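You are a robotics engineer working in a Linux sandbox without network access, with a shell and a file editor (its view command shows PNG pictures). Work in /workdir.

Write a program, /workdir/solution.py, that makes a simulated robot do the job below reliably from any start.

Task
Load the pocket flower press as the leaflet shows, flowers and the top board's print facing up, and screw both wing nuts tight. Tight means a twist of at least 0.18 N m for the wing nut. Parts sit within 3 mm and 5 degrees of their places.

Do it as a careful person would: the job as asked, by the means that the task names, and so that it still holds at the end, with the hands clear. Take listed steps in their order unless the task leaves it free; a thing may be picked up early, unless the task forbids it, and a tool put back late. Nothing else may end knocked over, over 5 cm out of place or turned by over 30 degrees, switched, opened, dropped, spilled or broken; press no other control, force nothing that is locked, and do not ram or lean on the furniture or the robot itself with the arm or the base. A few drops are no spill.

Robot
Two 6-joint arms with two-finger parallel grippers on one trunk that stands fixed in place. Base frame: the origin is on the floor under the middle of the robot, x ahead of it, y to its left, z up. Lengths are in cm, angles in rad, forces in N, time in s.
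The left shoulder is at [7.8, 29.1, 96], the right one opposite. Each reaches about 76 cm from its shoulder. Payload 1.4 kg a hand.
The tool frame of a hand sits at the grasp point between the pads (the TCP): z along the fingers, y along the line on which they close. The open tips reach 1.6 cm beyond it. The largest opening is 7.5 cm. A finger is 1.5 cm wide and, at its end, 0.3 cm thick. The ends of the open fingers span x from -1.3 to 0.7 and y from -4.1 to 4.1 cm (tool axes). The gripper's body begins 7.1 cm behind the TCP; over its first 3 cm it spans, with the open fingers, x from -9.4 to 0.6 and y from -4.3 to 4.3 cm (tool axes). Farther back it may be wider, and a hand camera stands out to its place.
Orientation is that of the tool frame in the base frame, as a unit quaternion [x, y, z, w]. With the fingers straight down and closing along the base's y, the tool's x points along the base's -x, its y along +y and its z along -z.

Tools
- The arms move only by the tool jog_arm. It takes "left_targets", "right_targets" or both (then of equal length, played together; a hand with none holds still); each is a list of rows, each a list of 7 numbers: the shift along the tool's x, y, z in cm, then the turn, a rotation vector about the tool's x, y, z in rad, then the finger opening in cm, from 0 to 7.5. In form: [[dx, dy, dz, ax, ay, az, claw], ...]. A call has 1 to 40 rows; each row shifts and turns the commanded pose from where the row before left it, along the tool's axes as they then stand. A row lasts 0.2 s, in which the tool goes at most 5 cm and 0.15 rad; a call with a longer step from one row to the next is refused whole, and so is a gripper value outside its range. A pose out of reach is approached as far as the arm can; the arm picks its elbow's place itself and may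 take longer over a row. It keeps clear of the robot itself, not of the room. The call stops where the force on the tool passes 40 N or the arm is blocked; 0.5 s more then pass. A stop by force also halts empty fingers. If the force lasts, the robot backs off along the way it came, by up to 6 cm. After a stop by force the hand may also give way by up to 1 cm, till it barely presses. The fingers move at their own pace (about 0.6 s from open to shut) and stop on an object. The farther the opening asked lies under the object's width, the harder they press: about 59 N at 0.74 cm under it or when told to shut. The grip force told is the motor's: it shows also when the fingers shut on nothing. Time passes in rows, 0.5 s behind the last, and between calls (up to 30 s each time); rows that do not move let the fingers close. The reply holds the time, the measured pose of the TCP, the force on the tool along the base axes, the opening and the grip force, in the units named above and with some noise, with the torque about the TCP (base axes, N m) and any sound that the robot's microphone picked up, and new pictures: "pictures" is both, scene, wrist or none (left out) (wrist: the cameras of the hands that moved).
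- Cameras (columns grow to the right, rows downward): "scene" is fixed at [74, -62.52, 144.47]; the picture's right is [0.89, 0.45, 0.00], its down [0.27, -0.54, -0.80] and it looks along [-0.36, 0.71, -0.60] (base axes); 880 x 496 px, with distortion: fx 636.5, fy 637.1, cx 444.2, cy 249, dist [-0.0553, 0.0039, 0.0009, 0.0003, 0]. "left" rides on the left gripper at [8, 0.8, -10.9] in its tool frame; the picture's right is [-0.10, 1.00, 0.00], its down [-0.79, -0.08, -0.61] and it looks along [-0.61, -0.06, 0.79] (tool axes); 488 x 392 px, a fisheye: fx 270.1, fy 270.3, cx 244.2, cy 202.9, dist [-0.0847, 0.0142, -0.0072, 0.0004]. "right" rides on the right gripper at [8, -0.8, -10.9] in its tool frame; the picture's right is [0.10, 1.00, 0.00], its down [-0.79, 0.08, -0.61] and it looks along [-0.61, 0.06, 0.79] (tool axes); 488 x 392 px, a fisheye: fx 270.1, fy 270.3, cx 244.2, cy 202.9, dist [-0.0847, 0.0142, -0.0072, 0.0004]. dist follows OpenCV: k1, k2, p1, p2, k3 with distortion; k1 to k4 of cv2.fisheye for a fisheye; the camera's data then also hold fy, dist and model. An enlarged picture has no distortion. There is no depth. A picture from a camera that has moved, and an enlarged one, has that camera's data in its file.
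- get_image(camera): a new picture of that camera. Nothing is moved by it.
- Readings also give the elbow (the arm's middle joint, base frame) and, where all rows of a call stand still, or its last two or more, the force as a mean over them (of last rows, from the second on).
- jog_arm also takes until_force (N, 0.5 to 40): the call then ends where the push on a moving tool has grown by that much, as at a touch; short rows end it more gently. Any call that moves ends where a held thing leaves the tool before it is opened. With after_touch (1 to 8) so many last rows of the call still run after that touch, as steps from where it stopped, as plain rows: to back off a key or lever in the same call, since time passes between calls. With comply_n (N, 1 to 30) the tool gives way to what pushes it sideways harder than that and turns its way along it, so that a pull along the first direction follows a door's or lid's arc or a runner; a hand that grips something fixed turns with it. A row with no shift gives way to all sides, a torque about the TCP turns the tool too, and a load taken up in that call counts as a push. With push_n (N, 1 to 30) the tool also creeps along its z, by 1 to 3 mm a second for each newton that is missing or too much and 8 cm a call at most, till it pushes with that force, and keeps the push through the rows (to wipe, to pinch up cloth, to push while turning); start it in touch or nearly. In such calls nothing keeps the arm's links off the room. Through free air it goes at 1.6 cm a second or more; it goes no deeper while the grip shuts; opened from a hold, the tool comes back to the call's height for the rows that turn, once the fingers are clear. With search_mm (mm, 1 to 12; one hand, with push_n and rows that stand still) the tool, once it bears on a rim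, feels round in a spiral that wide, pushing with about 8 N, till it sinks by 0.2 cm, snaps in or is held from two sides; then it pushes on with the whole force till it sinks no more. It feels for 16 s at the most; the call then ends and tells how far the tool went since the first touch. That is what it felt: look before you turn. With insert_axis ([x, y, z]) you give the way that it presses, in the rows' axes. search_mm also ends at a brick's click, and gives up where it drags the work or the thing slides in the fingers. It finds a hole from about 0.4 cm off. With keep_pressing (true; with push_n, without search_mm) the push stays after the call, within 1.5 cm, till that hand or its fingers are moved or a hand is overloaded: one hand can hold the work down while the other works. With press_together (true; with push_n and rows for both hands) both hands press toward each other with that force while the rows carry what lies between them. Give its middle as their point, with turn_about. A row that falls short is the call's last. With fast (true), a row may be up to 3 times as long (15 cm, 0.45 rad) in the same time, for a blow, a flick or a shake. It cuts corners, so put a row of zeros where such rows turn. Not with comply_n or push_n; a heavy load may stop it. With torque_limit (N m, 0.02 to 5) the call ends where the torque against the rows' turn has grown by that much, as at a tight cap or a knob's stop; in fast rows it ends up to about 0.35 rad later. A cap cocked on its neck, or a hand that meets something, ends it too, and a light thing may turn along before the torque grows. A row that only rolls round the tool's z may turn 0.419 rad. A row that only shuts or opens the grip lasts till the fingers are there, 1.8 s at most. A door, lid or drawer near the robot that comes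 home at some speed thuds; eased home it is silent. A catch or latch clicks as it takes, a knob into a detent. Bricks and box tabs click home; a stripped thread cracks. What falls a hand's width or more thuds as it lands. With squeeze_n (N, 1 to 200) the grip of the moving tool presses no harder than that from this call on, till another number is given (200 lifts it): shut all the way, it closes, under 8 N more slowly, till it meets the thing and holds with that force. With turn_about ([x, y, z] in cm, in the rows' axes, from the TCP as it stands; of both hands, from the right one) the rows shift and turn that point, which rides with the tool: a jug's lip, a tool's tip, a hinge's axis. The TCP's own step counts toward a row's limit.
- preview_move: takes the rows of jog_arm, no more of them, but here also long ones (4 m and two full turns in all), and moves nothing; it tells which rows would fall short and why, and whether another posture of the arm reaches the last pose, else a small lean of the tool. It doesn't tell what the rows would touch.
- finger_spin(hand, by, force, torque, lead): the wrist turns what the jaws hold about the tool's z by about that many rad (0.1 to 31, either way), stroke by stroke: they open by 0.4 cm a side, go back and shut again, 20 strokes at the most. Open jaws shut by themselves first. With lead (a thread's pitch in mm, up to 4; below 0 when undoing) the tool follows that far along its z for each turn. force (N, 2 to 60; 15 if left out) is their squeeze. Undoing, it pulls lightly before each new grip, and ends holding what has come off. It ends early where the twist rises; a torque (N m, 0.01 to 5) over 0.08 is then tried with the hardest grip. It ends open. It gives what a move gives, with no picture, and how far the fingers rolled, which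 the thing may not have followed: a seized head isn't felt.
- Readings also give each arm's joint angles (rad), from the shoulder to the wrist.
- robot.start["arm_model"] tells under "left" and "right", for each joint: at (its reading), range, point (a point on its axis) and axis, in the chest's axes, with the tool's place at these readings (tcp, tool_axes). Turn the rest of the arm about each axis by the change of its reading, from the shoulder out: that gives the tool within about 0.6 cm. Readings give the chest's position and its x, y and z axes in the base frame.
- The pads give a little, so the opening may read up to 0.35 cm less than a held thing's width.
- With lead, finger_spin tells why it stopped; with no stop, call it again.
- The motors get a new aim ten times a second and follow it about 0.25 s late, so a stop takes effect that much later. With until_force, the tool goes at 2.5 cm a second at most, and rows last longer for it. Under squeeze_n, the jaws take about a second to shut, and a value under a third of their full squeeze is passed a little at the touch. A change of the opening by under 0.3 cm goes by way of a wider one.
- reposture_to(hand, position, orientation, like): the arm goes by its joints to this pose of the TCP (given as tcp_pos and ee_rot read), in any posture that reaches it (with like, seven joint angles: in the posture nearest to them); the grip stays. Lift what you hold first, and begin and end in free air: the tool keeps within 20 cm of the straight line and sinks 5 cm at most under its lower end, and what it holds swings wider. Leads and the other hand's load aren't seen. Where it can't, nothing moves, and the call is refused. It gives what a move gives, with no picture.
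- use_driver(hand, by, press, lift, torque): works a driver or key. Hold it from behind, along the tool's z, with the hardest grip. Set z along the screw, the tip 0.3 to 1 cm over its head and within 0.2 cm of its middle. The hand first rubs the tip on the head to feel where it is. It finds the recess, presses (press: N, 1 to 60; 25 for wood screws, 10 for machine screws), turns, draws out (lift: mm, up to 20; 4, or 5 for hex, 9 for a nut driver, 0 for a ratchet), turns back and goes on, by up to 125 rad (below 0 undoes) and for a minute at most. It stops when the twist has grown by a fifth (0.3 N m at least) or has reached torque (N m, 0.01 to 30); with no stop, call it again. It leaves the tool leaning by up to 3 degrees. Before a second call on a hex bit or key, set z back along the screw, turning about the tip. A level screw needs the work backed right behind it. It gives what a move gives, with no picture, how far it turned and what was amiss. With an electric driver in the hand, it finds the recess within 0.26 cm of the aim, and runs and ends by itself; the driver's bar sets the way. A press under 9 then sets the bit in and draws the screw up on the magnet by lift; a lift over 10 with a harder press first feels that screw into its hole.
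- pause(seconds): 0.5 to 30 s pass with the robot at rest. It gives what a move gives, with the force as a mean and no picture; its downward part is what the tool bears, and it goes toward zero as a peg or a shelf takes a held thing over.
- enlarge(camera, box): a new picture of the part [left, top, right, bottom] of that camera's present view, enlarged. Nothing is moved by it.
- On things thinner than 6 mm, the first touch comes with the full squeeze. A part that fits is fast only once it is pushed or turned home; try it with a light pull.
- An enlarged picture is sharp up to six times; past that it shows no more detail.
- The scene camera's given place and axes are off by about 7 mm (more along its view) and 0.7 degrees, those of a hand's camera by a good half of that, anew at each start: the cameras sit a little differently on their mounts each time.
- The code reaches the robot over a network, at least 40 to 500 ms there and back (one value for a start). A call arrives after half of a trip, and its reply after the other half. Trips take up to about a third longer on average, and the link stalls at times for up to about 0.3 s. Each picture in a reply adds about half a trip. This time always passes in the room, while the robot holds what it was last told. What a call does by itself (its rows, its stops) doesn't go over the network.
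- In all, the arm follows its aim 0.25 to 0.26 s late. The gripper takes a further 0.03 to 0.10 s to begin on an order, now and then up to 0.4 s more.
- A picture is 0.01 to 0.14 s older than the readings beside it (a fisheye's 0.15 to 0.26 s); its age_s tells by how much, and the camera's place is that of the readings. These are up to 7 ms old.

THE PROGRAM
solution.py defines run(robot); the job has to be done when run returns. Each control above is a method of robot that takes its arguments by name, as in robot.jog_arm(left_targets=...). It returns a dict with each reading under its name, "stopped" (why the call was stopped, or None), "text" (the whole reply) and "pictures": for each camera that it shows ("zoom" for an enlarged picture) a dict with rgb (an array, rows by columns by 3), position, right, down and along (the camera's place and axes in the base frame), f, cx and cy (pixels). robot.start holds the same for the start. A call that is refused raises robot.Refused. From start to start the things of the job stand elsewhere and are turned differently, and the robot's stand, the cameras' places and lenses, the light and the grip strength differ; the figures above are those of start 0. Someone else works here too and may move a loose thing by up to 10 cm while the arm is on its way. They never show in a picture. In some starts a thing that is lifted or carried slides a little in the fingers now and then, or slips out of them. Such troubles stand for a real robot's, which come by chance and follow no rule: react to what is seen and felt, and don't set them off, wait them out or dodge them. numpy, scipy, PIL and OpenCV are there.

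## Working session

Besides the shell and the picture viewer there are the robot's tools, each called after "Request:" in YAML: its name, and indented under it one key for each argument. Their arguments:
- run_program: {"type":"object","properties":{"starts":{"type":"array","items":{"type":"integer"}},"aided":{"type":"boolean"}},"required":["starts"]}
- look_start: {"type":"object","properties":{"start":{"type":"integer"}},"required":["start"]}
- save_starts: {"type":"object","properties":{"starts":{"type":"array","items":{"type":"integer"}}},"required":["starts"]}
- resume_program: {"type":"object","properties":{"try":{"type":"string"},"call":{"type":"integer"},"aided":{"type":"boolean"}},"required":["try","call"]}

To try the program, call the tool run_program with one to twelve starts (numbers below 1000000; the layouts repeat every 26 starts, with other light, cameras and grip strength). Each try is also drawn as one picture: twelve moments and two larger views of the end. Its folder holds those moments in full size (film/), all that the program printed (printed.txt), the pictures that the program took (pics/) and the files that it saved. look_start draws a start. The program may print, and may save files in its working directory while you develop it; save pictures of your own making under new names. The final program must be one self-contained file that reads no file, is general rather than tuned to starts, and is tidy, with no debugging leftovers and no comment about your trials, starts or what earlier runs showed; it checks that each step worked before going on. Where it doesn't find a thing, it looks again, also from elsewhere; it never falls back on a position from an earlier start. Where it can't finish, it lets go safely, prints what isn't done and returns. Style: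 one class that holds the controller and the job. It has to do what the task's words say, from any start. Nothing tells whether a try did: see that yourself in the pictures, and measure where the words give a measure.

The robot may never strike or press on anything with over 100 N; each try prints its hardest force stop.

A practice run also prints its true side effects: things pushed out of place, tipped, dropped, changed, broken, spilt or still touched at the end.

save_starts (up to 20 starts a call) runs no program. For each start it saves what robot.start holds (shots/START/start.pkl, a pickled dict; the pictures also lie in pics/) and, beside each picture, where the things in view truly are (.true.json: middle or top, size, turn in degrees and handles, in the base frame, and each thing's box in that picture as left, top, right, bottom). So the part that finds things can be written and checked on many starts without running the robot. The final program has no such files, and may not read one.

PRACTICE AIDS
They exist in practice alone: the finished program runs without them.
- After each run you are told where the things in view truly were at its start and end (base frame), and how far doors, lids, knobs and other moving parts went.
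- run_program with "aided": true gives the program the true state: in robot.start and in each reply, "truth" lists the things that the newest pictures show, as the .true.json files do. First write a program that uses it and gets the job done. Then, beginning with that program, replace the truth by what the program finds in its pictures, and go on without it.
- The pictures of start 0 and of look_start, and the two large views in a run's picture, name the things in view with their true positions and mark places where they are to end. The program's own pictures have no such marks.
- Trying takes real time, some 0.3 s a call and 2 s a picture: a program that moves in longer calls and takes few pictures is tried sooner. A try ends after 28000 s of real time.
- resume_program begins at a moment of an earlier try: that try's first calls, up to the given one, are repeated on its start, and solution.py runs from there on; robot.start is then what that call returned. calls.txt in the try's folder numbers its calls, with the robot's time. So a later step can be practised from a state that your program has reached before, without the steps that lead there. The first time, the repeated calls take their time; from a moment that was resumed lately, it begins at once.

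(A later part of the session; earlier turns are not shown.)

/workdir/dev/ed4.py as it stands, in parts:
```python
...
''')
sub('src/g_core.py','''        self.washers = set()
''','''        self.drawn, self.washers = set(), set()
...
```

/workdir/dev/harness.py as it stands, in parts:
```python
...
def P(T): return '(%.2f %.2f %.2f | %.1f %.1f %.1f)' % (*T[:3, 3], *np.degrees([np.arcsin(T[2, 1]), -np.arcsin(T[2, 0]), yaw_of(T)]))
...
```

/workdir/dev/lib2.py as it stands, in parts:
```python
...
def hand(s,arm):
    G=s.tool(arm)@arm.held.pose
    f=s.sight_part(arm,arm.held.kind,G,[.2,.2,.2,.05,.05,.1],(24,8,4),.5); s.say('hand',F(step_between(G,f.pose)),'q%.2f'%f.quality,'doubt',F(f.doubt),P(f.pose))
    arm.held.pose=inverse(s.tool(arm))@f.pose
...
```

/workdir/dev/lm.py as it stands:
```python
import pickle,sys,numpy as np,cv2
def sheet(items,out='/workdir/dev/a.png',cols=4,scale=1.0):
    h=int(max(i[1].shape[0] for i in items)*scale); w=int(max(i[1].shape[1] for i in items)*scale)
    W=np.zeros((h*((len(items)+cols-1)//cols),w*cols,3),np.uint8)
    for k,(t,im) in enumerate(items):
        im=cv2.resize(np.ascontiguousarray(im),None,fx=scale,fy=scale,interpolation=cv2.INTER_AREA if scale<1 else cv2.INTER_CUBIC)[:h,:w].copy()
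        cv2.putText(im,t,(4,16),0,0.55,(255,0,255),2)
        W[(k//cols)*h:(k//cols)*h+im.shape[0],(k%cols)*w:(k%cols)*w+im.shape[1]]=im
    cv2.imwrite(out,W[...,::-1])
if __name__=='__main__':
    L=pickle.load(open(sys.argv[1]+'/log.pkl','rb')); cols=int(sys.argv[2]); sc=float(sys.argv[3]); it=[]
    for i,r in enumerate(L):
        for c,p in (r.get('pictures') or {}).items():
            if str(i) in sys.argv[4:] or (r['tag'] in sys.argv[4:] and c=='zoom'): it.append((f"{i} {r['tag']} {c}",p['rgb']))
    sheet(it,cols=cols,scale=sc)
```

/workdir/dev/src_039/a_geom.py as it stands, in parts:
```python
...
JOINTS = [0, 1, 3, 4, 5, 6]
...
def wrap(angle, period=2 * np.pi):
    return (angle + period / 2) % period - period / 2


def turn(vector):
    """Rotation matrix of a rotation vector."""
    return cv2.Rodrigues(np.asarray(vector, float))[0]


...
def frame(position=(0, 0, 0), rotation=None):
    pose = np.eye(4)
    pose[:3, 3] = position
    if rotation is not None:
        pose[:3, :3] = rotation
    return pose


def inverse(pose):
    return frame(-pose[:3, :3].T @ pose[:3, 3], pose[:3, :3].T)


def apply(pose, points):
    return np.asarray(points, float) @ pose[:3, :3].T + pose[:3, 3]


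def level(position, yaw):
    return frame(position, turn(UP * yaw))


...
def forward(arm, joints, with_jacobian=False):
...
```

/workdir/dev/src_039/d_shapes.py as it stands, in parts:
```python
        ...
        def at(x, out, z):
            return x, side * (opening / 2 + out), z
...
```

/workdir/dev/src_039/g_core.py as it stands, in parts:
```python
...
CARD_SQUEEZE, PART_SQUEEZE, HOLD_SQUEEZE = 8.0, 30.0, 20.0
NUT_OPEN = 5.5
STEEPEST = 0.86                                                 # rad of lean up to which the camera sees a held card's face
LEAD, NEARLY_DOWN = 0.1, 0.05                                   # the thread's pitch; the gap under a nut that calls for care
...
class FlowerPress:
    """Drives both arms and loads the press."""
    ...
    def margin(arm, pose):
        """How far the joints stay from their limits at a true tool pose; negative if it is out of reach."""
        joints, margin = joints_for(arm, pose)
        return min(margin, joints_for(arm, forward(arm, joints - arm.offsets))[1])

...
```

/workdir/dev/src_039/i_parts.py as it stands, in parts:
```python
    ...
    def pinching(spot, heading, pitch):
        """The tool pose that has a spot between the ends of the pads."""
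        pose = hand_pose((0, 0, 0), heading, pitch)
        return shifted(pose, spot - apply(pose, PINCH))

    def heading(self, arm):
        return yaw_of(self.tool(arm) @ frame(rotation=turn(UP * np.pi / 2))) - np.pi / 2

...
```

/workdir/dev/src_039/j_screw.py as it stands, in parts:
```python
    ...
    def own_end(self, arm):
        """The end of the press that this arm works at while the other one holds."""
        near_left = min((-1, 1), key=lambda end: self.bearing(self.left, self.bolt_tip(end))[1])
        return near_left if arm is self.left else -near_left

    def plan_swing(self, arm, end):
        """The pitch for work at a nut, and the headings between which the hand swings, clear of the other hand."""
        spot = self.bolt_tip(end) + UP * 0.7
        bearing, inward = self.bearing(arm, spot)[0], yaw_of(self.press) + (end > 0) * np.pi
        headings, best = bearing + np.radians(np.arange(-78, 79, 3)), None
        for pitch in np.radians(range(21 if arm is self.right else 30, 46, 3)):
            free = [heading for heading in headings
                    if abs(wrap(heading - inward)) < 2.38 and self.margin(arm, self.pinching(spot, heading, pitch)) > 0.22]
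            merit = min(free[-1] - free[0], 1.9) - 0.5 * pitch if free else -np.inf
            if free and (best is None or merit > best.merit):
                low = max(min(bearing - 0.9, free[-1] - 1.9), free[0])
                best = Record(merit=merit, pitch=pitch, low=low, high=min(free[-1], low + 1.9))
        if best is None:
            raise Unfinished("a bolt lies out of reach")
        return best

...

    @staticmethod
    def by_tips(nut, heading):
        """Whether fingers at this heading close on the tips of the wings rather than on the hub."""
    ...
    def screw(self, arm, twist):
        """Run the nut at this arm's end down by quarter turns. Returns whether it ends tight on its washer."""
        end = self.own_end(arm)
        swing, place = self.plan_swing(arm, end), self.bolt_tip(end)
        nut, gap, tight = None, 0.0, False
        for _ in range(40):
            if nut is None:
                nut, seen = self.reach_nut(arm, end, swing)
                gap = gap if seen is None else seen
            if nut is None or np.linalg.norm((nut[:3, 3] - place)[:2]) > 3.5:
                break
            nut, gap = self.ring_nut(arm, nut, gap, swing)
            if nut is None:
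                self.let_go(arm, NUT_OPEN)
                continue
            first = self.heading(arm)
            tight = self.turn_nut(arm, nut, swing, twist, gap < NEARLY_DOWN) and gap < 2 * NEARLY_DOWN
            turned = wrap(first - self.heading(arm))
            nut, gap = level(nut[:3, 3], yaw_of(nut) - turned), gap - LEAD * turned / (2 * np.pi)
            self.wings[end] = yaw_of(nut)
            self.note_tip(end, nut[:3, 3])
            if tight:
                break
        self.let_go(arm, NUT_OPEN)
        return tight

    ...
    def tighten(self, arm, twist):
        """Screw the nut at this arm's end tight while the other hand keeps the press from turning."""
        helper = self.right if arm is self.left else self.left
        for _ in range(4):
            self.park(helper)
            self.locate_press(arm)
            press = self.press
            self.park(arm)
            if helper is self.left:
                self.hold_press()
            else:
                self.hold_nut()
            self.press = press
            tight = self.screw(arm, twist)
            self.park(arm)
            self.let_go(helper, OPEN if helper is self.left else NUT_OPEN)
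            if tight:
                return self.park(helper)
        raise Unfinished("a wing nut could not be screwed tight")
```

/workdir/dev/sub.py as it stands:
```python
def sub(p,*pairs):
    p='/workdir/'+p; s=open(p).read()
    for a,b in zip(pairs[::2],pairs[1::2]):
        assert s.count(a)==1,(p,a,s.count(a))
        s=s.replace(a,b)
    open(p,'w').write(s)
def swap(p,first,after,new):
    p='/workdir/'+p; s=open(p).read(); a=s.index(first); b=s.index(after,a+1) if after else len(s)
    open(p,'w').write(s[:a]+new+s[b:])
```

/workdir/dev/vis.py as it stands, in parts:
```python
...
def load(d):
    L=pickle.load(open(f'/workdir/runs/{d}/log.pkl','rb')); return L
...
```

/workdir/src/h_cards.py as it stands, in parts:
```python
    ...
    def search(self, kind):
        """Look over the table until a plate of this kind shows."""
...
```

View /workdir/runs/039_start110/film.png

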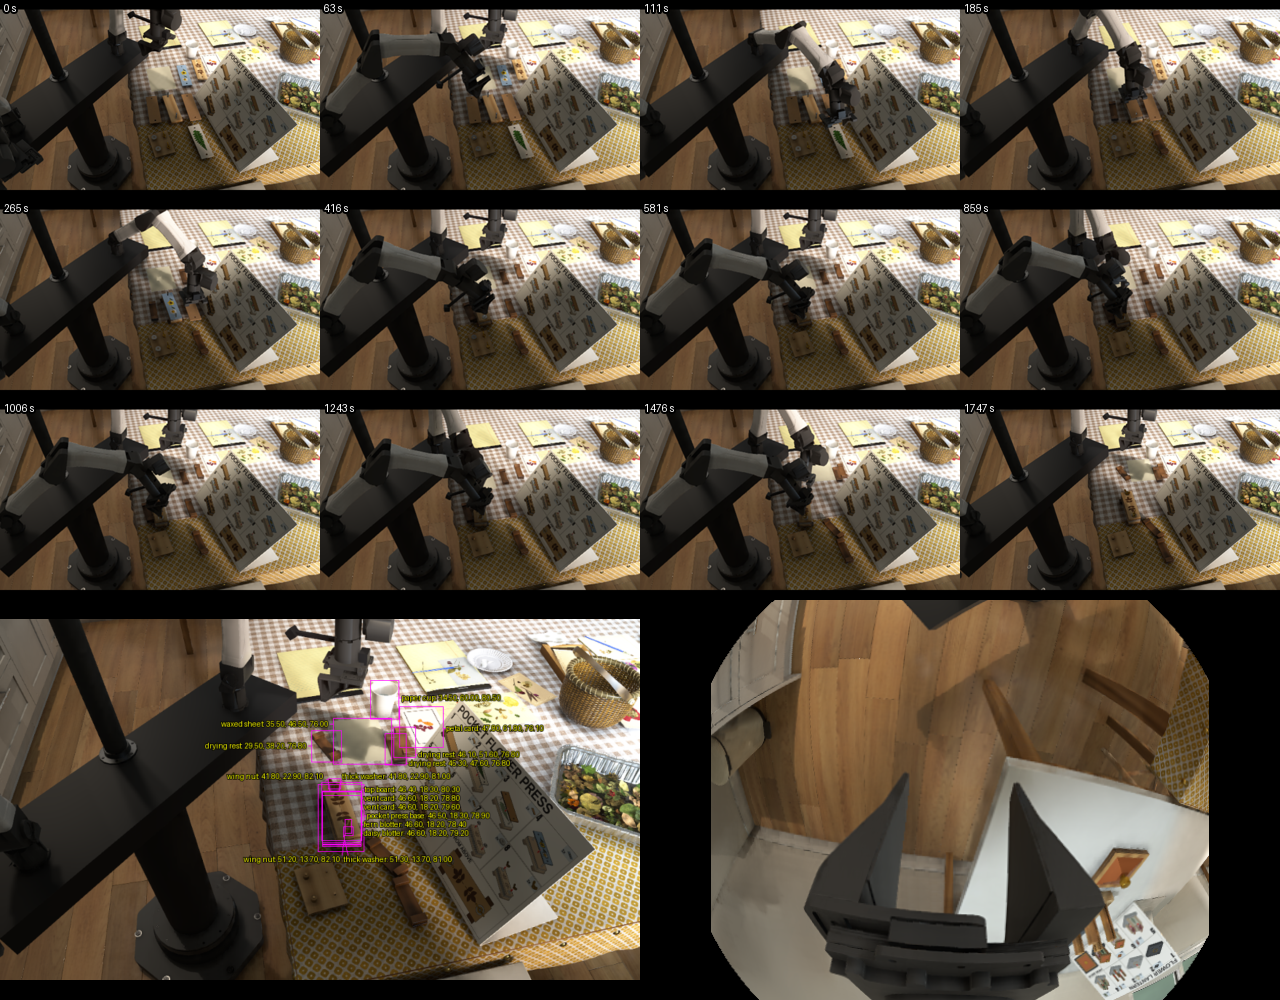

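```bash
cd /workdir; for r in runs/03[3459]_*; do n=$(grep -c "leant" $r/log.txt); [ $n -gt 0 ] && echo $r $n $(grep -o "the [a-z ]* leant" $r/log.txt | sort | uniq -c) $(grep -o "up to [0-9]* N" $r/log.txt | sort -k3 -n | tail -1); done; grep -h "plan_swing.*left" runs/03[3459]_*/log.txt | awk '{print $8,$9,$10,$11}' | sort | uniq | head -0; awk '$1>=457 && $1<=640' runs/039_start110/log.txt | grep "turn_nut\|sight_nut" | cut -c1-125 | awk 'NR<12 || NR>38'; grep "blocked" runs/039_start110/log.txt | head -2
```

```text
runs/033_start32 12 12 the left forearm leant up to 10 N
runs/039_start110 47 47 the left forearm leant up to 25 N
459 sight_nut<458 left -> ((37.71 18.27 82.45 | 0.0 -0.0 118.0) 0.43) q 0.87 0.82 
461 sight_nut<460 left -> ((37.70 18.21 82.58 | 0.0 -0.0 118.2) 0.44) q 0.87 0.82 
463 sight_nut<462 left -> ((37.76 18.23 82.66 | 0.0 -0.0 118.1) 0.43) q 0.88 0.81 
465 sight_nut<464 left -> ((37.78 18.23 82.65 | 0.0 -0.0 118.1) 0.43) q 0.88 0.82 
467 turn_nut<466 left rec -> False q w0.00 gent0 to h-71 T0.08 t1031
469 sight_nut<468 left -> ((37.86 18.27 82.48 | 0.0 -0.0 121.3) 0.45) q 0.86 0.35 0.87 
470 sight_nut<469 left -> ((37.85 18.28 82.48 | 0.0 -0.0 121.2) 0.45) q 0.85 0.86 
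471 sight_nut<470 left -> ((37.85 18.28 82.48 | 0.0 -0.0 121.2) 0.46) q 0.85 0.86 
472 turn_nut<471 left rec -> False q w2.00 gent0 to h-70 T0.14 t1040
474 sight_nut<473 left -> ((37.91 18.02 82.41 | 0.0 -0.0 54.9) 0.44) q 0.82 0.83 
476 sight_nut<475 left -> ((37.94 18.08 82.49 | 0.0 -0.0 55.3) 0.44) q 0.83 0.87 
555 sight_nut<554 left -> ((39.60 18.30 82.16 | 0.0 -0.0 -61.2) 0.08) q 0.87 0.83 
556 turn_nut<555 left rec -> False q w0.19 gent0 to h-71 T0.10 t1221
558 sight_nut<557 left -> ((38.39 18.45 82.09 | 0.0 -0.0 113.6) 0.10) q 0.36 0.85 0.83 
560 sight_nut<559 left -> ((38.34 18.42 82.09 | 0.0 -0.0 114.3) 0.10) q 0.84 0.84 
562 sight_nut<561 left -> ((38.23 18.30 82.17 | 0.0 -0.0 114.7) 0.11) q 0.86 0.86 
568 turn_nut<566 left rec -> False q w0.00 gent0 to h-1 T-0.05 t1240
570 sight_nut<569 left -> ((38.42 19.17 82.13 | 0.0 -0.0 79.1) 0.08) q 0.85 0.33 0.85 
573 turn_nut<572 left rec -> False q w3.24 gent0 to h-72 T0.14 t1249
575 sight_nut<574 left -> ((38.44 19.32 82.08 | 0.0 -0.0 13.7) 0.06) q 0.80 0.87 
576 turn_nut<575 left rec -> False q w1.24 gent0 to h-71 T0.10 t1258
578 sight_nut<577 left -> ((38.49 19.44 82.09 | 0.0 -0.0 -71.8) 0.03) q 0.83 0.87 
581 turn_nut<579 left rec -> False q w3.24 gent1 to h-71 T0.09 t1278
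583 sight_nut<582 left -> ((38.70 19.45 82.03 | 0.0 -0.0 -162.5) 0.01) q 0.79 0.87 
588 turn_nut<586 left rec -> False q w1.22 gent1 to h-71 T0.01 t1299
590 sight_nut<589 left -> ((38.77 19.70 82.04 | 0.0 -0.0 110.0) -0.02) q 0.82 0.86 
593 turn_nut<591 left rec -> False q w3.24 gent1 to h-71 T0.21 t1319
595 sight_nut<594 left -> ((39.15 19.95 81.98 | 0.0 -0.0 18.1) -0.03) q 0.75 0.84 
598 turn_nut<596 left rec -> False q w1.22 gent1 to h-71 T0.12 t1336
600 sight_nut<599 left -> ((39.11 19.78 82.01 | 0.0 -0.0 -70.3) -0.02) q 0.82 0.81 
603 turn_nut<601 left rec -> False q w3.24 gent1 to h-71 T0.13 t1356
605 sight_nut<604 left -> ((39.11 20.01 81.94 | 0.0 -0.0 -161.3) 0.02) q 0.79 0.76 
607 turn_nut<605 left rec -> False q w1.22 gent1 to h-71 T0.09 t1375
609 sight_nut<608 left -> ((38.99 20.35 82.00 | 0.0 -0.0 110.2) -0.00) q 0.79 0.81 
612 turn_nut<610 left rec -> False q w3.24 gent1 to h-71 T0.17 t1395
614 sight_nut<613 left -> ((39.98 20.50 81.93 | 0.0 -0.0 17.4) -0.03) q 0.79 0.85 
616 sight_nut<615 left -> ((39.99 20.50 81.97 | 0.0 -0.0 17.5) -0.04) q 0.78 0.83 
619 turn_nut<617 left rec -> False q w1.24 gent1 to h-71 T0.19 t1416
621 sight_nut<620 left -> ((40.02 20.48 81.98 | 0.0 -0.0 -71.0) -0.03) q 0.82 0.81 
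623 turn_nut<621 left rec -> False q w3.24 gent1 to h-71 T0.14 t1435
625 sight_nut<624 left -> ((40.15 20.52 81.93 | 0.0 -0.0 -160.5) 0.02) q 0.75 0.78 
628 turn_nut<626 left rec -> False q w1.22 gent1 to h-71 T0.08 t1456
630 sight_nut<629 left -> ((40.27 20.77 81.97 | 0.0 -0.0 110.5) 0.01) q 0.80 0.78 
633 turn_nut<631 left rec -> False q w3.24 gent1 to h-71 T0.13 t1476
   >> 666 jog_arm ['the left forearm leant on something, up to 24 N', 'stops so far: 1', 'stopped in row 3 (left hand): the arm was blocked (forearm on the other arm); the commanded pose is now the measured one']
   >> 671 jog_arm ['the left forearm leant on something, up to 25 N', 'stops so far: 2', 'stopped in row 3 (left hand): the arm was blocked (forearm on the other arm); the commanded pose is now the measured one']
```

```bash
cd /workdir; sed -n 75,129p src/a_geom.py; cd dev; python - <<'E'
from vis import *
L=load('039_start110')
for r in L['log']:
    if r['n'] in (458,460,462,464,467,475,485,552,554,581,593,595,596,597,598,600,603,607,612,654,660,665,666,671,676) and 'left_joint angles' in r: print(r['n'],np.array(r['left_joint angles'])[[0,1,3,4,5,6]],r['left_tcp_pos'],r['left_elbow'],r['right_tcp_pos'],r['right_elbow'])
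E
```

```text
    """Tool pose with the fingers down, leaning by `pitch` toward `heading`, the camera behind them."""
    rotation = turn(UP * heading) @ turn([roll, 0, 0]) @ turn([0, -pitch, 0])
    return frame(position, rotation @ np.diag([-1.0, 1.0, -1.0]))


def angle_about(axis, a, b):
    return np.arctan2(axis @ np.cross(a, b), a @ b - (a @ axis) * (b @ axis))


def arm_geometry(model, chest):
    arm = Record(at=np.array(model["at"])[JOINTS], limits=np.array(model["range"])[JOINTS],
                 points=np.array(model["point"])[JOINTS] + chest, axes=unit(np.array(model["axis"])[JOINTS]),
                 tool=frame(np.array(model["tcp"]) + chest,
                            Rotation.from_matrix(np.array(model["tool_axes"]).T).as_matrix()))
    arm.wrist = arm.points[5] + arm.axes[5] * ((arm.points[4] - arm.points[5]) @ arm.axes[5])
    return arm


def forward(arm, joints, with_jacobian=False):
    pose, points, axes = np.eye(4), [], []
    for point, axis, angle in zip(arm.points, arm.axes, joints - arm.at):
        points.append(apply(pose, point))
        axes.append(pose[:3, :3] @ axis)
        rotation = turn(axis * angle)
        pose = pose @ frame(point - rotation @ point, rotation)
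    pose = pose @ arm.tool
    if with_jacobian:
        return pose, np.vstack([np.cross(axes, pose[:3, 3] - np.array(points)).T, np.array(axes).T])
    return pose


def joints_for(arm, pose):
    """Closed-form joint angles for a tool pose, and how far (rad) they stay from limits and full stretch."""
    (foot, shoulder, elbow, hinge), (swivel, pitch, _, _, tilt, roll) = arm.points[:4], arm.axes
    move = pose @ inverse(arm.tool)
    wrist = apply(move, arm.wrist)
    q1 = angle_about(swivel, arm.wrist - foot, wrist - foot)
    back = turn(-swivel * q1)
    wrist, rotation = foot + back @ (wrist - foot), back @ move[:3, :3]
    tilt_now = unit(np.cross(pitch, rotation @ roll)) * np.sign(tilt @ np.cross(pitch, roll))
    total = angle_about(pitch, tilt, tilt_now)
    lean = turn(pitch * total)
    q5 = angle_about(tilt_now, lean @ roll, rotation @ roll)
    q6 = angle_about(roll, tilt, turn(-tilt * q5) @ lean.T @ rotation @ tilt)
    span = wrist - lean @ (arm.wrist - hinge) - shoulder
    upper, lower = elbow - shoulder, hinge - elbow
    a, b = np.linalg.norm(upper), np.linalg.norm(lower)
    cosine = (span @ span - a * a - b * b) / (2 * a * b)
    bend = np.arccos(np.clip(cosine, -1, 1))
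    q3 = bend - angle_about(pitch, upper, lower)
    q2 = angle_about(pitch, upper + turn(pitch * q3) @ lower, span)
    joints = arm.at + [q1, q2, q3, wrap(total - q2 - q3), q5, q6]
    joints[5] = wrap(joints[5])
    stretch = (0.985 - cosine) * 2
    return joints, min(stretch, np.min(joints - arm.limits[:, 0]), np.min(arm.limits[:, 1] - joints))
458 [0.35 0.05 2.28 0.28 1.61 0.02] [37.79, 18.84, 87.04] [9.12, 28.91, 122.42] [47.23, 8.49, 83.48] [22.8, -12.91, 110.7]
460 [0.44 0.14 2.24 0.32 1.94 0.65] [38.25, 18.56, 85.39] [11.3, 27.5, 122.08] [47.24, 8.5, 83.5] [22.91, -13.0, 110.7]
462 [0.45 0.15 2.23 0.32 1.94 0.66] [38.42, 18.5, 85.41] [11.41, 27.42, 122.11] [47.29, 8.48, 83.51] [22.91, -13.0, 110.7]
464 [0.45 0.15 2.23 0.32 1.94 0.66] [38.42, 18.48, 85.4] [11.41, 27.42, 122.11] [47.3, 8.47, 83.51] [22.91, -13.0, 110.7]
467 [ 0.23  0.23  2.13  0.48  1.14 -0.98] [38.52, 18.52, 84.81] [13.89, 28.1, 121.71] [47.29, 8.49, 83.52] [22.91, -13.0, 110.7]
475 [ 0.32  0.14  2.31  0.17  1.45 -0.28] [38.29, 18.61, 84.18] [11.4, 28.19, 122.08] [47.39, 8.32, 83.55] [22.9, -13.01, 110.6]
485 [0.45 0.18 2.22 0.35 1.94 0.73] [37.91, 18.16, 84.49] [12.1, 27.0, 122.0] [47.49, 8.31, 83.61] [22.9, -13.01, 110.6]
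552 [0.42 0.25 2.21 0.26 1.9  0.62] [39.46, 18.22, 83.16] [13.7, 26.5, 121.61] [48.05, 7.96, 84.12] [22.99, -13.19, 110.81]
554 [0.4  0.23 2.21 0.23 1.86 0.45] [40.0, 18.92, 83.82] [13.31, 26.89, 121.71] [48.11, 7.9, 84.13] [22.99, -13.19, 110.8]
581 [ 0.18  0.26  2.15  0.44  1.13 -1.03] [39.18, 20.13, 83.71] [14.6, 28.41, 121.53] [47.96, 8.56, 84.11] [22.88, -13.01, 110.7]
593 [ 0.17  0.26  2.14  0.44  1.14 -1.04] [39.58, 20.48, 83.72] [14.7, 28.5, 121.51] [47.96, 8.55, 84.11] [22.91, -13.0, 110.69]
596 [0.4  0.21 2.24 0.24 1.93 0.61] [39.27, 19.88, 83.55] [12.9, 27.1, 121.79] [47.96, 8.55, 84.11] [22.91, -13.0, 110.69]
597 [0.4  0.21 2.24 0.25 1.94 0.61] [39.27, 19.97, 83.54] [13.0, 27.09, 121.79] [47.96, 8.55, 84.11] [22.91, -13.0, 110.69]
598 [ 0.16  0.28  2.15  0.42  1.1  -1.05] [39.7, 20.5, 83.38] [15.1, 28.61, 121.39] [47.96, 8.56, 84.11] [22.91, -13.0, 110.69]
603 [ 0.17  0.29  2.11  0.48  1.14 -1.04] [39.58, 20.68, 83.6] [15.3, 28.4, 121.3] [47.95, 8.56, 84.11] [22.91, -13.0, 110.69]
607 [ 0.16  0.27  2.14  0.44  1.13 -1.04] [39.56, 20.88, 83.33] [15.0, 28.49, 121.39] [47.96, 8.55, 84.11] [22.91, -13.0, 110.69]
612 [ 0.15  0.27  2.13  0.43  1.13 -1.06] [40.29, 20.98, 83.76] [14.99, 28.6, 121.41] [47.95, 8.56, 84.12] [22.91, -13.0, 110.69]
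654 [0.3  0.17 2.21 0.2  1.79 0.34] [41.92, 21.32, 86.09] [12.1, 28.08, 122.0] [48.88, 9.74, 82.82] [23.21, -11.71, 108.8]
660 [0.3  0.19 2.21 0.13 1.8  0.51] [43.44, 20.11, 85.89] [12.81, 27.89, 121.89] [49.0, 9.62, 82.87] [23.3, -11.88, 108.81]
665 [0.32 0.22 2.16 0.17 1.88 0.53] [43.99, 20.65, 85.99] [13.38, 27.59, 121.79] [49.24, 9.37, 82.91] [23.6, -12.2, 108.91]
666 [0.31 0.22 2.16 0.14 1.89 0.54] [44.94, 20.5, 86.65] [13.3, 27.6, 121.8] [49.27, 9.3, 82.92] [23.6, -12.2, 108.91]
671 [0.31 0.23 2.13 0.18 1.89 0.53] [44.75, 20.64, 86.61] [13.57, 27.49, 121.71] [49.45, 9.1, 82.95] [23.7, -12.3, 108.89]
676 [0.31 0.23 2.13 0.2  1.88 0.5 ] [44.41, 20.73, 86.48] [13.61, 27.6, 121.7] [49.52, 8.96, 82.95] [23.79, -12.41, 108.91]
```

```bash
cd /workdir/dev; cat > t70.py <<'E'
from vis import *
import os,re
def chain(arm,j):
    pose,pts=np.eye(4),[]
    for point,axis,angle in zip(arm.points,arm.axes,j-arm.at):
        pts.append(apply(pose,point)); R=turn(axis*angle); pose=pose@frame(point-R@point,R)
    T=pose@arm.tool
    return np.array([pts[2],pts[3],pts[4],apply(pose,arm.wrist),apply(T,(0,0,-7))]),T
def dense(c): return [np.linspace(a,b,10) for a,b in zip(c,c[1:])]
first=True
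for run in sorted(r for r in os.listdir('../runs') if r[:3] in sys.argv[1:]):
    L=load(run); P=L['points']
    if 's1' not in P or 's12' not in P: continue
    st=P['s1'][1]; lean=[int(m) for m in re.findall(r'>> (\d+) jog_arm \[.the left forearm leant',open(f'../runs/{run}/log.txt').read())]
    if first:
        first=False; a=st['left']; print((apply(inverse(a.tool),np.vstack([a.points,a.wrist]))).round(1))
    rows=[]
    for r in L['log']:
        if 'left_joint angles' not in r or r['n']<P['s10'][0]: continue
        C=[dense(chain(st[h],np.array(r[h+'_joint angles'])[JOINTS])[0]) for h in('left','right')]
        Dm=np.array([[np.linalg.norm(a[:,None]-b[None],axis=2).min() for b in C[1]] for a in C[0]])
        ph='A' if r['n']<P['s11'][0] or ('s13' in P and r['n']>P['s13'][0]) else 'B'
        rows.append((Dm.min(),r['n'],ph,np.unravel_index(Dm.argmin(),Dm.shape),r['n'] in lean))
    out=[]
    for ph in 'AB':
        x=min(q for q in rows if q[2]==ph); out.append('%s %.1f@%d %d%d'%(ph,x[0],x[1],*x[3]))
    print(run,*out,' '.join('%.1f/%d%d'%(q[0],*q[3]) for q in rows if q[4])[:200])
E
python t70.py 033 034 035 039
```

```text
[[ 22.8  13.2   6.2]
 [ 21.   12.3   2.1]
 [ 18.4  10.8 -24.1]
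 [ -4.4  -0.1 -24. ]
 [ -8.   -1.7 -16.6]
 [ -4.4  -0.  -13.1]
 [ -4.4  -0.  -16.6]]
033_start26 A 14.3@286 11 B 18.0@417 10 
033_start27 A 13.0@326 13 B 11.5@446 12 
033_start30 A 12.6@344 12 B 10.6@418 12 
033_start32 A 12.3@393 11 B 10.2@539 11 10.3/11 10.3/12 13.7/11 10.3/11 13.5/11 10.4/11 13.3/11 10.3/11 10.3/11 10.3/11 12.6/11 14.0/11
033_start34 A 13.5@306 12 B 16.5@409 10 
033_start36 A 12.3@261 12 B 12.1@400 12 
033_start43 A 13.9@374 12 B 15.2@453 13 
033_start49 A 10.7@249 11 B 8.8@417 12 
034_start54 A 14.8@377 12 B 16.6@492 12 
034_start55 A 13.5@246 13 B 15.6@393 10 
034_start57 A 14.3@259 12 B 16.7@394 10 
034_start59 A 14.1@314 12 B 29.5@413 31 
034_start61 A 14.8@304 11 B 17.0@385 13 
034_start63 A 13.3@350 13 B 16.4@431 10 
034_start64 A 14.1@321 13 B 16.6@415 10 
034_start65 A 13.1@531 12 B 11.9@644 12 
034_start66 A 13.3@323 13 B 11.4@414 12 
034_start68 A 14.3@449 13 B 17.2@518 10 
034_start71 A 12.3@265 12 B 12.2@412 11 
034_start77 A 12.2@294 11 B 10.8@391 11 
035_start100 A 13.1@253 13 B 16.0@385 10 
035_start102 A 14.8@283 13 B 10.0@392 11 
035_start85 A 13.3@347 12 B 15.4@499 11 
035_start93 A 11.8@340 12 B 15.3@454 12 
035_start96 A 14.5@345 12 B 16.8@484 10 
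035_start98 A 12.7@322 13 B 15.9@414 12 
035_start99 A 15.1@310 12 B 18.3@407 10 
039_start106 A 13.7@284 12 B 9.8@396 12 
039_start107 A 13.3@288 13 B 12.6@414 11 
039_start108 A 13.0@363 12 B 16.3@423 10 
039_start109 A 14.1@313 12 B 10.3@391 11 
039_start110 A 12.0@328 11 B 9.5@561 12 10.5/11 10.4/11 10.4/11 10.5/11 13.2/11 12.9/11 10.2/11 10.2/11 13.2/11 9.7/12 10.0/12 13.6/11 10.2/12 9.8/12 10.3/12 12.3/11 9.8/12 10.6/11 10.5/11 10.5/11 10.4/11 10.3/11 10.4/11 10.4/11 10.1/11 10.
039_start112 A 13.4@282 12 B 9.9@389 12 
039_start115 A 13.2@304 13 B 16.0@433 10 
039_start116 A 13.7@320 12 B 16.1@421 13 
039_start120 A 14.5@291 13 B 16.9@393 10 
039_start123 A 12.4@295 12 B 10.9@476 11 
039_start127 A 11.3@272 12 B 16.6@415 10 
039_start131 A 13.1@301 13 B 9.9@437 12 
```

```bash
cd /workdir/dev; sed -e 's/return np.array(\[pts\[2\],pts\[3\],pts\[4\],apply(pose,arm.wrist),apply(T,(0,0,-7))\]),T/return np.array([pts[2],pts[3],apply(pose,arm.wrist),apply(T,(-4.4,0,-7))]),T/' t70.py > t71.py; python t71.py 033 034 035 039 | tail -n +8 | cut -c1-260
```

```text
033_start26 A 12.7@536 22 B 14.5@417 22 
033_start27 A 11.6@349 22 B 12.4@449 22 
033_start30 A 10.9@345 22 B 11.7@443 22 
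033_start32 A 12.1@393 22 B 11.5@519 22 13.1/21 13.5/21 13.5/22 12.9/21 12.8/22 12.6/22 12.8/22 11.6/22 11.5/22 11.7/22 12.7/22 13.7/22
033_start34 A 11.3@544 22 B 13.2@412 22 
033_start36 A 10.8@222 22 B 12.1@399 22 
033_start43 A 11.6@386 22 B 13.1@501 22 
033_start49 A 11.1@249 22 B 11.0@417 22 
034_start54 A 12.2@608 22 B 13.6@492 22 
034_start55 A 11.1@515 22 B 12.7@404 22 
034_start57 A 11.6@517 22 B 13.2@445 22 
034_start59 A 12.5@379 22 B 32.3@418 22 
034_start61 A 12.5@248 22 B 14.0@417 22 
034_start63 A 11.1@562 22 B 13.0@454 22 
034_start64 A 12.0@546 22 B 13.4@415 22 
034_start65 A 11.3@555 22 B 12.3@644 22 
034_start66 A 11.5@278 22 B 12.6@414 22 
034_start68 A 11.9@643 22 B 13.5@582 22 
034_start71 A 11.6@354 22 B 13.4@418 22 
034_start77 A 12.4@333 22 B 13.3@393 22 
035_start100 A 11.5@503 22 B 13.0@469 22 
035_start102 A 12.6@300 22 B 12.9@392 22 
035_start85 A 12.6@347 22 B 13.4@508 22 
035_start93 A 12.2@340 22 B 13.4@454 22 
035_start96 A 11.9@586 22 B 13.6@484 22 
035_start98 A 11.4@538 22 B 12.6@482 22 
035_start99 A 12.8@332 22 B 14.5@440 22 
039_start106 A 12.1@502 22 B 12.5@398 22 
039_start107 A 11.4@282 22 B 11.9@486 22 
039_start108 A 11.2@287 22 B 12.6@456 22 
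039_start109 A 11.6@321 22 B 12.2@391 22 
039_start110 A 12.0@341 22 B 11.8@556 22 13.1/22 13.0/22 13.0/22 13.1/22 12.8/22 13.0/22 13.1/21 13.1/21 13.1/22 12.9/21 13.2/21 13.1/22 13.2/22 13.1/21 13.2/22 11.8/22 13.2/21 12.5/21 12.5/22 12.4/22 12.2/22 12.4/22 12.4/22 12.4/22 12.6/21 
039_start112 A 12.1@307 22 B 12.0@391 22 
039_start115 A 10.9@553 22 B 12.7@472 22 
039_start116 A 12.0@265 22 B 13.7@472 22 
039_start120 A 11.4@514 22 B 13.3@393 22 
039_start123 A 11.9@289 22 B 12.0@427 22 
039_start127 A 11.5@319 22 B 13.4@462 22 
039_start131 A 11.7@358 22 B 12.3@445 22 
```

```bash
cd /workdir/dev; cat > ed5.py <<'E'
from sub import *
sub('src/a_geom.py','''def joints_for(arm, pose):
''','''def wrist_motors(arm, joints):
    """Points along the bulky link between the forearm and the hand."""
    link = forward(arm, np.r_[joints[:4], arm.at[4:]]) @ inverse(arm.tool)
    return apply(link, np.linspace(arm.points[3], arm.points[4], 6))


def joints_for(arm, pose):
''')
sub('src/j_screw.py','''    def plan_swing(self, arm, end):
        """The pitch for work at a nut, and the headings between which the hand swings, clear of the other hand."""
''','''    def clearance(self, arm, pose):
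        """How far the wrist stays from the other arm's at a tool pose."""
        other = self.other(arm)
        mine, its = wrist_motors(arm, joints_for(arm, pose)[0]), wrist_motors(other, other.read + other.offsets)
        return np.linalg.norm(mine[:, None] - its, axis=2).min()

    def plan_swing(self, arm, end):
        """The pitch for work at a nut, and the headings between which the hand swings, clear of the other hand."""
''',
'''            free = [heading for heading in headings
                    if abs(wrap(heading - inward)) < 2.38 and self.margin(arm, self.pinching(spot, heading, pitch)) > 0.22]
''','''            poses = {heading: self.pinching(spot, heading, pitch) for heading in headings if abs(wrap(heading - inward)) < 2.38}
            free = [heading for heading, pose in poses.items() if self.margin(arm, pose) > 0.22 and self.clearance(arm, pose) > WRISTS_APART]
''',
'''        helper = self.right if arm is self.left else self.left
''','''        helper = self.other(arm)
''',
'''            if nut is None or np.linalg.norm((nut[:3, 3] - place)[:2]) > 3.5:
''','''            if nut is None or np.linalg.norm((nut[:3, 3] - place)[:2]) > 3.5 or self.other(arm).width < 0.9:
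''')
sub('src/g_core.py','''    @staticmethod
    def linked(arm):''','''    def other(self, arm):
        return self.right if arm is self.left else self.left

    @staticmethod
    def linked(arm):''','''NUT_OPEN = 5.5
''','''NUT_OPEN, WRISTS_APART = 5.5, 12.5
''')
E
python ed5.py; cat > t72.py <<'E'
from vis import *
exec("".join(open(f).read() for f in sorted(glob.glob("/workdir/src/[g-y]_*.py"))))
import os,re
for run in sorted(r for r in os.listdir('../runs') if r[:3] in sys.argv[1:]):
    L=load(run); P=L['points']; txt=open(f'../runs/{run}/log.txt').read()
    if 's13' not in P: continue
    out=[]
    for cp,side,pat in (('s10','right','hold_press'),('s12','left','hold_nut'),('s13','right','hold_press')):
        s=FlowerPress.__new__(FlowerPress); vars(s).update(P[cp][1]); arm=getattr(s,side); o=s.other(arm)
        n=min(int(m) for m in re.findall(r'(\d+) '+pat+'<',txt) if int(m)>P[cp][0])
        old=re.search(r'%d plan_swing<%d %s .*\[(.*)\]'%(n,n,side),txt)
        o.read=np.array([r for r in L['log'] if r['n']<=n and 'left_joint angles' in r][-1][o.side+'_joint angles'])[JOINTS]
        m=re.findall(r'(\d+) find_press<\d+ %s .*\((\S+) (\S+) .* (\S+)\)'%side,txt); m=[x for x in m if int(x[0])<n][-1]
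        s.press=level((float(m[1]),float(m[2]),78.2),np.radians(float(m[3]))); end=s.own_end(arm)
        try: w=s.plan_swing(arm,end); new='p%d %d..%d w%d'%tuple(np.degrees([w.pitch,w.low,w.high,w.high-w.low]))
        except Unfinished: new='NONE'
        ov=np.array(old.group(1).split(),float); out.append('p%d w%d -> %s'%(ov[0],ov[2]-ov[1],new)+(' h%d'%np.degrees(s.heading(o)) if side=='left' else ''))
    print(run[4:],' | '.join(out))
E
python t72.py 033 034 035 039
```

```text
Traceback (most recent call last):
  File "/workdir/dev/t72.py", line 13, in <module>
    m=re.findall(r'(\d+) find_press<\d+ %s .*\((\S+) (\S+) .* (\S+)\)'%side,txt); m=[x for x in m if int(x[0])<n][-1]
                                                                                    ~~~~~~~~~~~~~~~~~~~~~~~~~~~~~^^^^
IndexError: list index out of range
```

```bash
cd /workdir/dev; python t72.py 034 035 039; sed -i "s/(\\\\d+) find_press</(\\\\d+) (?:find|locate)_press</" t72.py;  python t72.py 033 034 2>&1 | tail -22
```

```text
start26 p27 w108 -> p27 -2..105 w108 | p30 w108 -> p29 -78..29 w108 h-232 | p21 w108 -> p21 -11..96 w108
start27 p21 w105 -> p21 6..111 w105 | p30 w108 -> p29 -98..10 w108 h51 | p21 w108 -> p21 -2..105 w108
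start30 p21 w108 -> p21 -7..101 w108 | p30 w108 -> p29 -108..0 w108 h43 | p21 w108 -> p21 -13..95 w108
start32 p45 w93 -> p45 13..97 w83 | p30 w108 -> p45 -95..12 w108 h15 | p45 w99 -> p39 7..88 w81
start34 p24 w108 -> p24 -3..104 w108 | p30 w108 -> p29 -81..27 w108 h-229 | p21 w108 -> p21 -12..96 w108
start36 p21 w108 -> p21 -4..104 w108 | p30 w108 -> p29 -87..21 w108 h64 | p21 w108 -> p21 -9..99 w108
start43 p21 w108 -> p21 0..109 w108 | p30 w108 -> p29 -84..24 w108 h-258 | p21 w108 -> p21 -13..95 w108
start49 p42 w93 -> p33 4..91 w87 | p30 w108 -> p39 -109..-1 w108 h20 | p36 w105 -> p29 -4..94 w99
start54 p21 w108 -> p21 -2..105 w108 | p30 w108 -> p29 -82..26 w108 h-236 | p21 w108 -> p21 -10..98 w108
start55 p21 w108 -> p21 0..108 w108 | p30 w108 -> p29 -89..18 w108 h-238 | p21 w108 -> p21 -8..100 w108
start57 p21 w108 -> p21 0..108 w108 | p30 w108 -> p29 -90..18 w108 h-231 | p21 w108 -> p21 -12..96 w108
start61 p21 w108 -> p21 -12..96 w108 | p30 w108 -> p29 -80..28 w108 h-243 | p21 w108 -> p21 -18..89 w108
start63 p21 w108 -> p21 -5..103 w108 | p30 w108 -> p29 -91..17 w108 h-220 | p21 w108 -> p21 -13..94 w108
start64 p21 w108 -> p21 -3..105 w108 | p30 w108 -> p29 -86..22 w108 h-229 | p21 w108 -> p21 -15..93 w108
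start65 p21 w108 -> p21 -3..105 w108 | p30 w108 -> p29 -86..22 w108 h71 | p21 w108 -> p21 -6..102 w108
start66 p21 w108 -> p21 -5..102 w108 | p30 w108 -> p29 -87..21 w108 h62 | p21 w108 -> p21 -12..96 w108
start68 p21 w108 -> p21 3..111 w107 | p30 w108 -> p29 -91..17 w108 h-218 | p21 w108 -> p21 -7..101 w108
start71 p39 w93 -> p33 10..97 w87 | p30 w108 -> p29 -98..10 w108 h54 | p33 w105 -> p29 1..103 w102
start77 p36 w102 -> p33 0..98 w99 | p30 w108 -> p33 -105..2 w108 h38 | p24 w108 -> p24 -9..99 w108Traceback (most recent call last):
  File "/workdir/dev/t72.py", line 13, in <module>
    m=re.findall(r'(\d+) find_press<\d+ %s .*\((\S+) (\S+) .* (\S+)\)'%side,txt); m=[x for x in m if int(x[0])<n][-1]
                                                                                    ~~~~~~~~~~~~~~~~~~~~~~~~~~~~~^^^^
IndexError: list index out of range
```

```bash
cd /workdir/dev; python t72.py 035 039 2>&1 | tail -22
```

```text
start100 p21 w108 -> p21 5..113 w108 | p30 w108 -> p29 -89..19 w108 h-214 | p21 w108 -> p21 -9..99 w108
start102 p21 w108 -> p21 0..108 w108 | p30 w108 -> p33 -116..-8 w108 h31 | p21 w108 -> p21 -9..99 w108
start85 p27 w108 -> p27 -5..102 w108 | p30 w108 -> p29 -83..25 w108 h-266 | p21 w108 -> p21 -13..94 w108
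start93 p36 w93 -> p33 9..99 w90 | p30 w108 -> p29 -81..27 w108 h-256 | p30 w105 -> p29 -2..102 w105
start96 p21 w108 -> p21 -2..106 w108 | p30 w108 -> p29 -89..19 w108 h-218 | p21 w108 -> p21 -13..95 w108
start98 p21 w108 -> p21 -6..102 w108 | p30 w108 -> p29 -88..20 w108 h-216 | p21 w108 -> p21 -18..90 w108
start99 p21 w108 -> p21 -1..107 w108 | p30 w108 -> p29 -87..21 w108 h-224 | p21 w108 -> p21 -13..95 w108
start106 p24 w108 -> p24 0..108 w108 | p30 w108 -> p36 -107..1 w108 h31 | p21 w108 -> p21 -5..103 w108
start107 p21 w108 -> p21 0..108 w108 | p30 w108 -> p29 -90..18 w108 h75 | p21 w108 -> p21 -5..103 w108
start108 p21 w108 -> p21 -4..104 w108 | p30 w108 -> p29 -88..20 w108 h-209 | p21 w108 -> p21 -13..95 w108
start109 p21 w108 -> p21 -4..104 w108 | p30 w108 -> p33 -109..0 w108 h36 | p21 w108 -> p21 -10..98 w108
start110 p45 w93 -> p42 16..94 w78 | p30 w108 -> p45 -96..12 w108 h14 | p45 w105 -> p45 6..96 w90
start112 p24 w108 -> p24 -3..105 w108 | p30 w108 -> p36 -106..2 w108 h32 | p21 w108 -> p21 -9..99 w108
start115 p21 w108 -> p21 -3..104 w108 | p30 w108 -> p29 -91..16 w108 h-224 | p21 w108 -> p21 -15..93 w108
start116 p21 w108 -> p21 -6..102 w108 | p30 w108 -> p29 -86..22 w108 h-247 | p21 w108 -> p21 -14..94 w108
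start120 p21 w108 -> p21 0..109 w108 | p30 w108 -> p29 -90..17 w108 h-227 | p21 w108 -> p21 -8..100 w108
start123 p39 w93 -> p33 10..97 w87 | p30 w108 -> p39 -108..0 w108 h22 | p36 w105 -> p29 3..105 w101
start127 p39 w93 -> p33 4..91 w86 | p30 w108 -> p29 -83..25 w108 h-241 | p21 w108 -> p21 -10..97 w108
start131 p21 w108 -> p21 0..109 w108 | p30 w108 -> p29 -102..6 w108 h46 | p21 w108 -> p21 -5..103 w108
```

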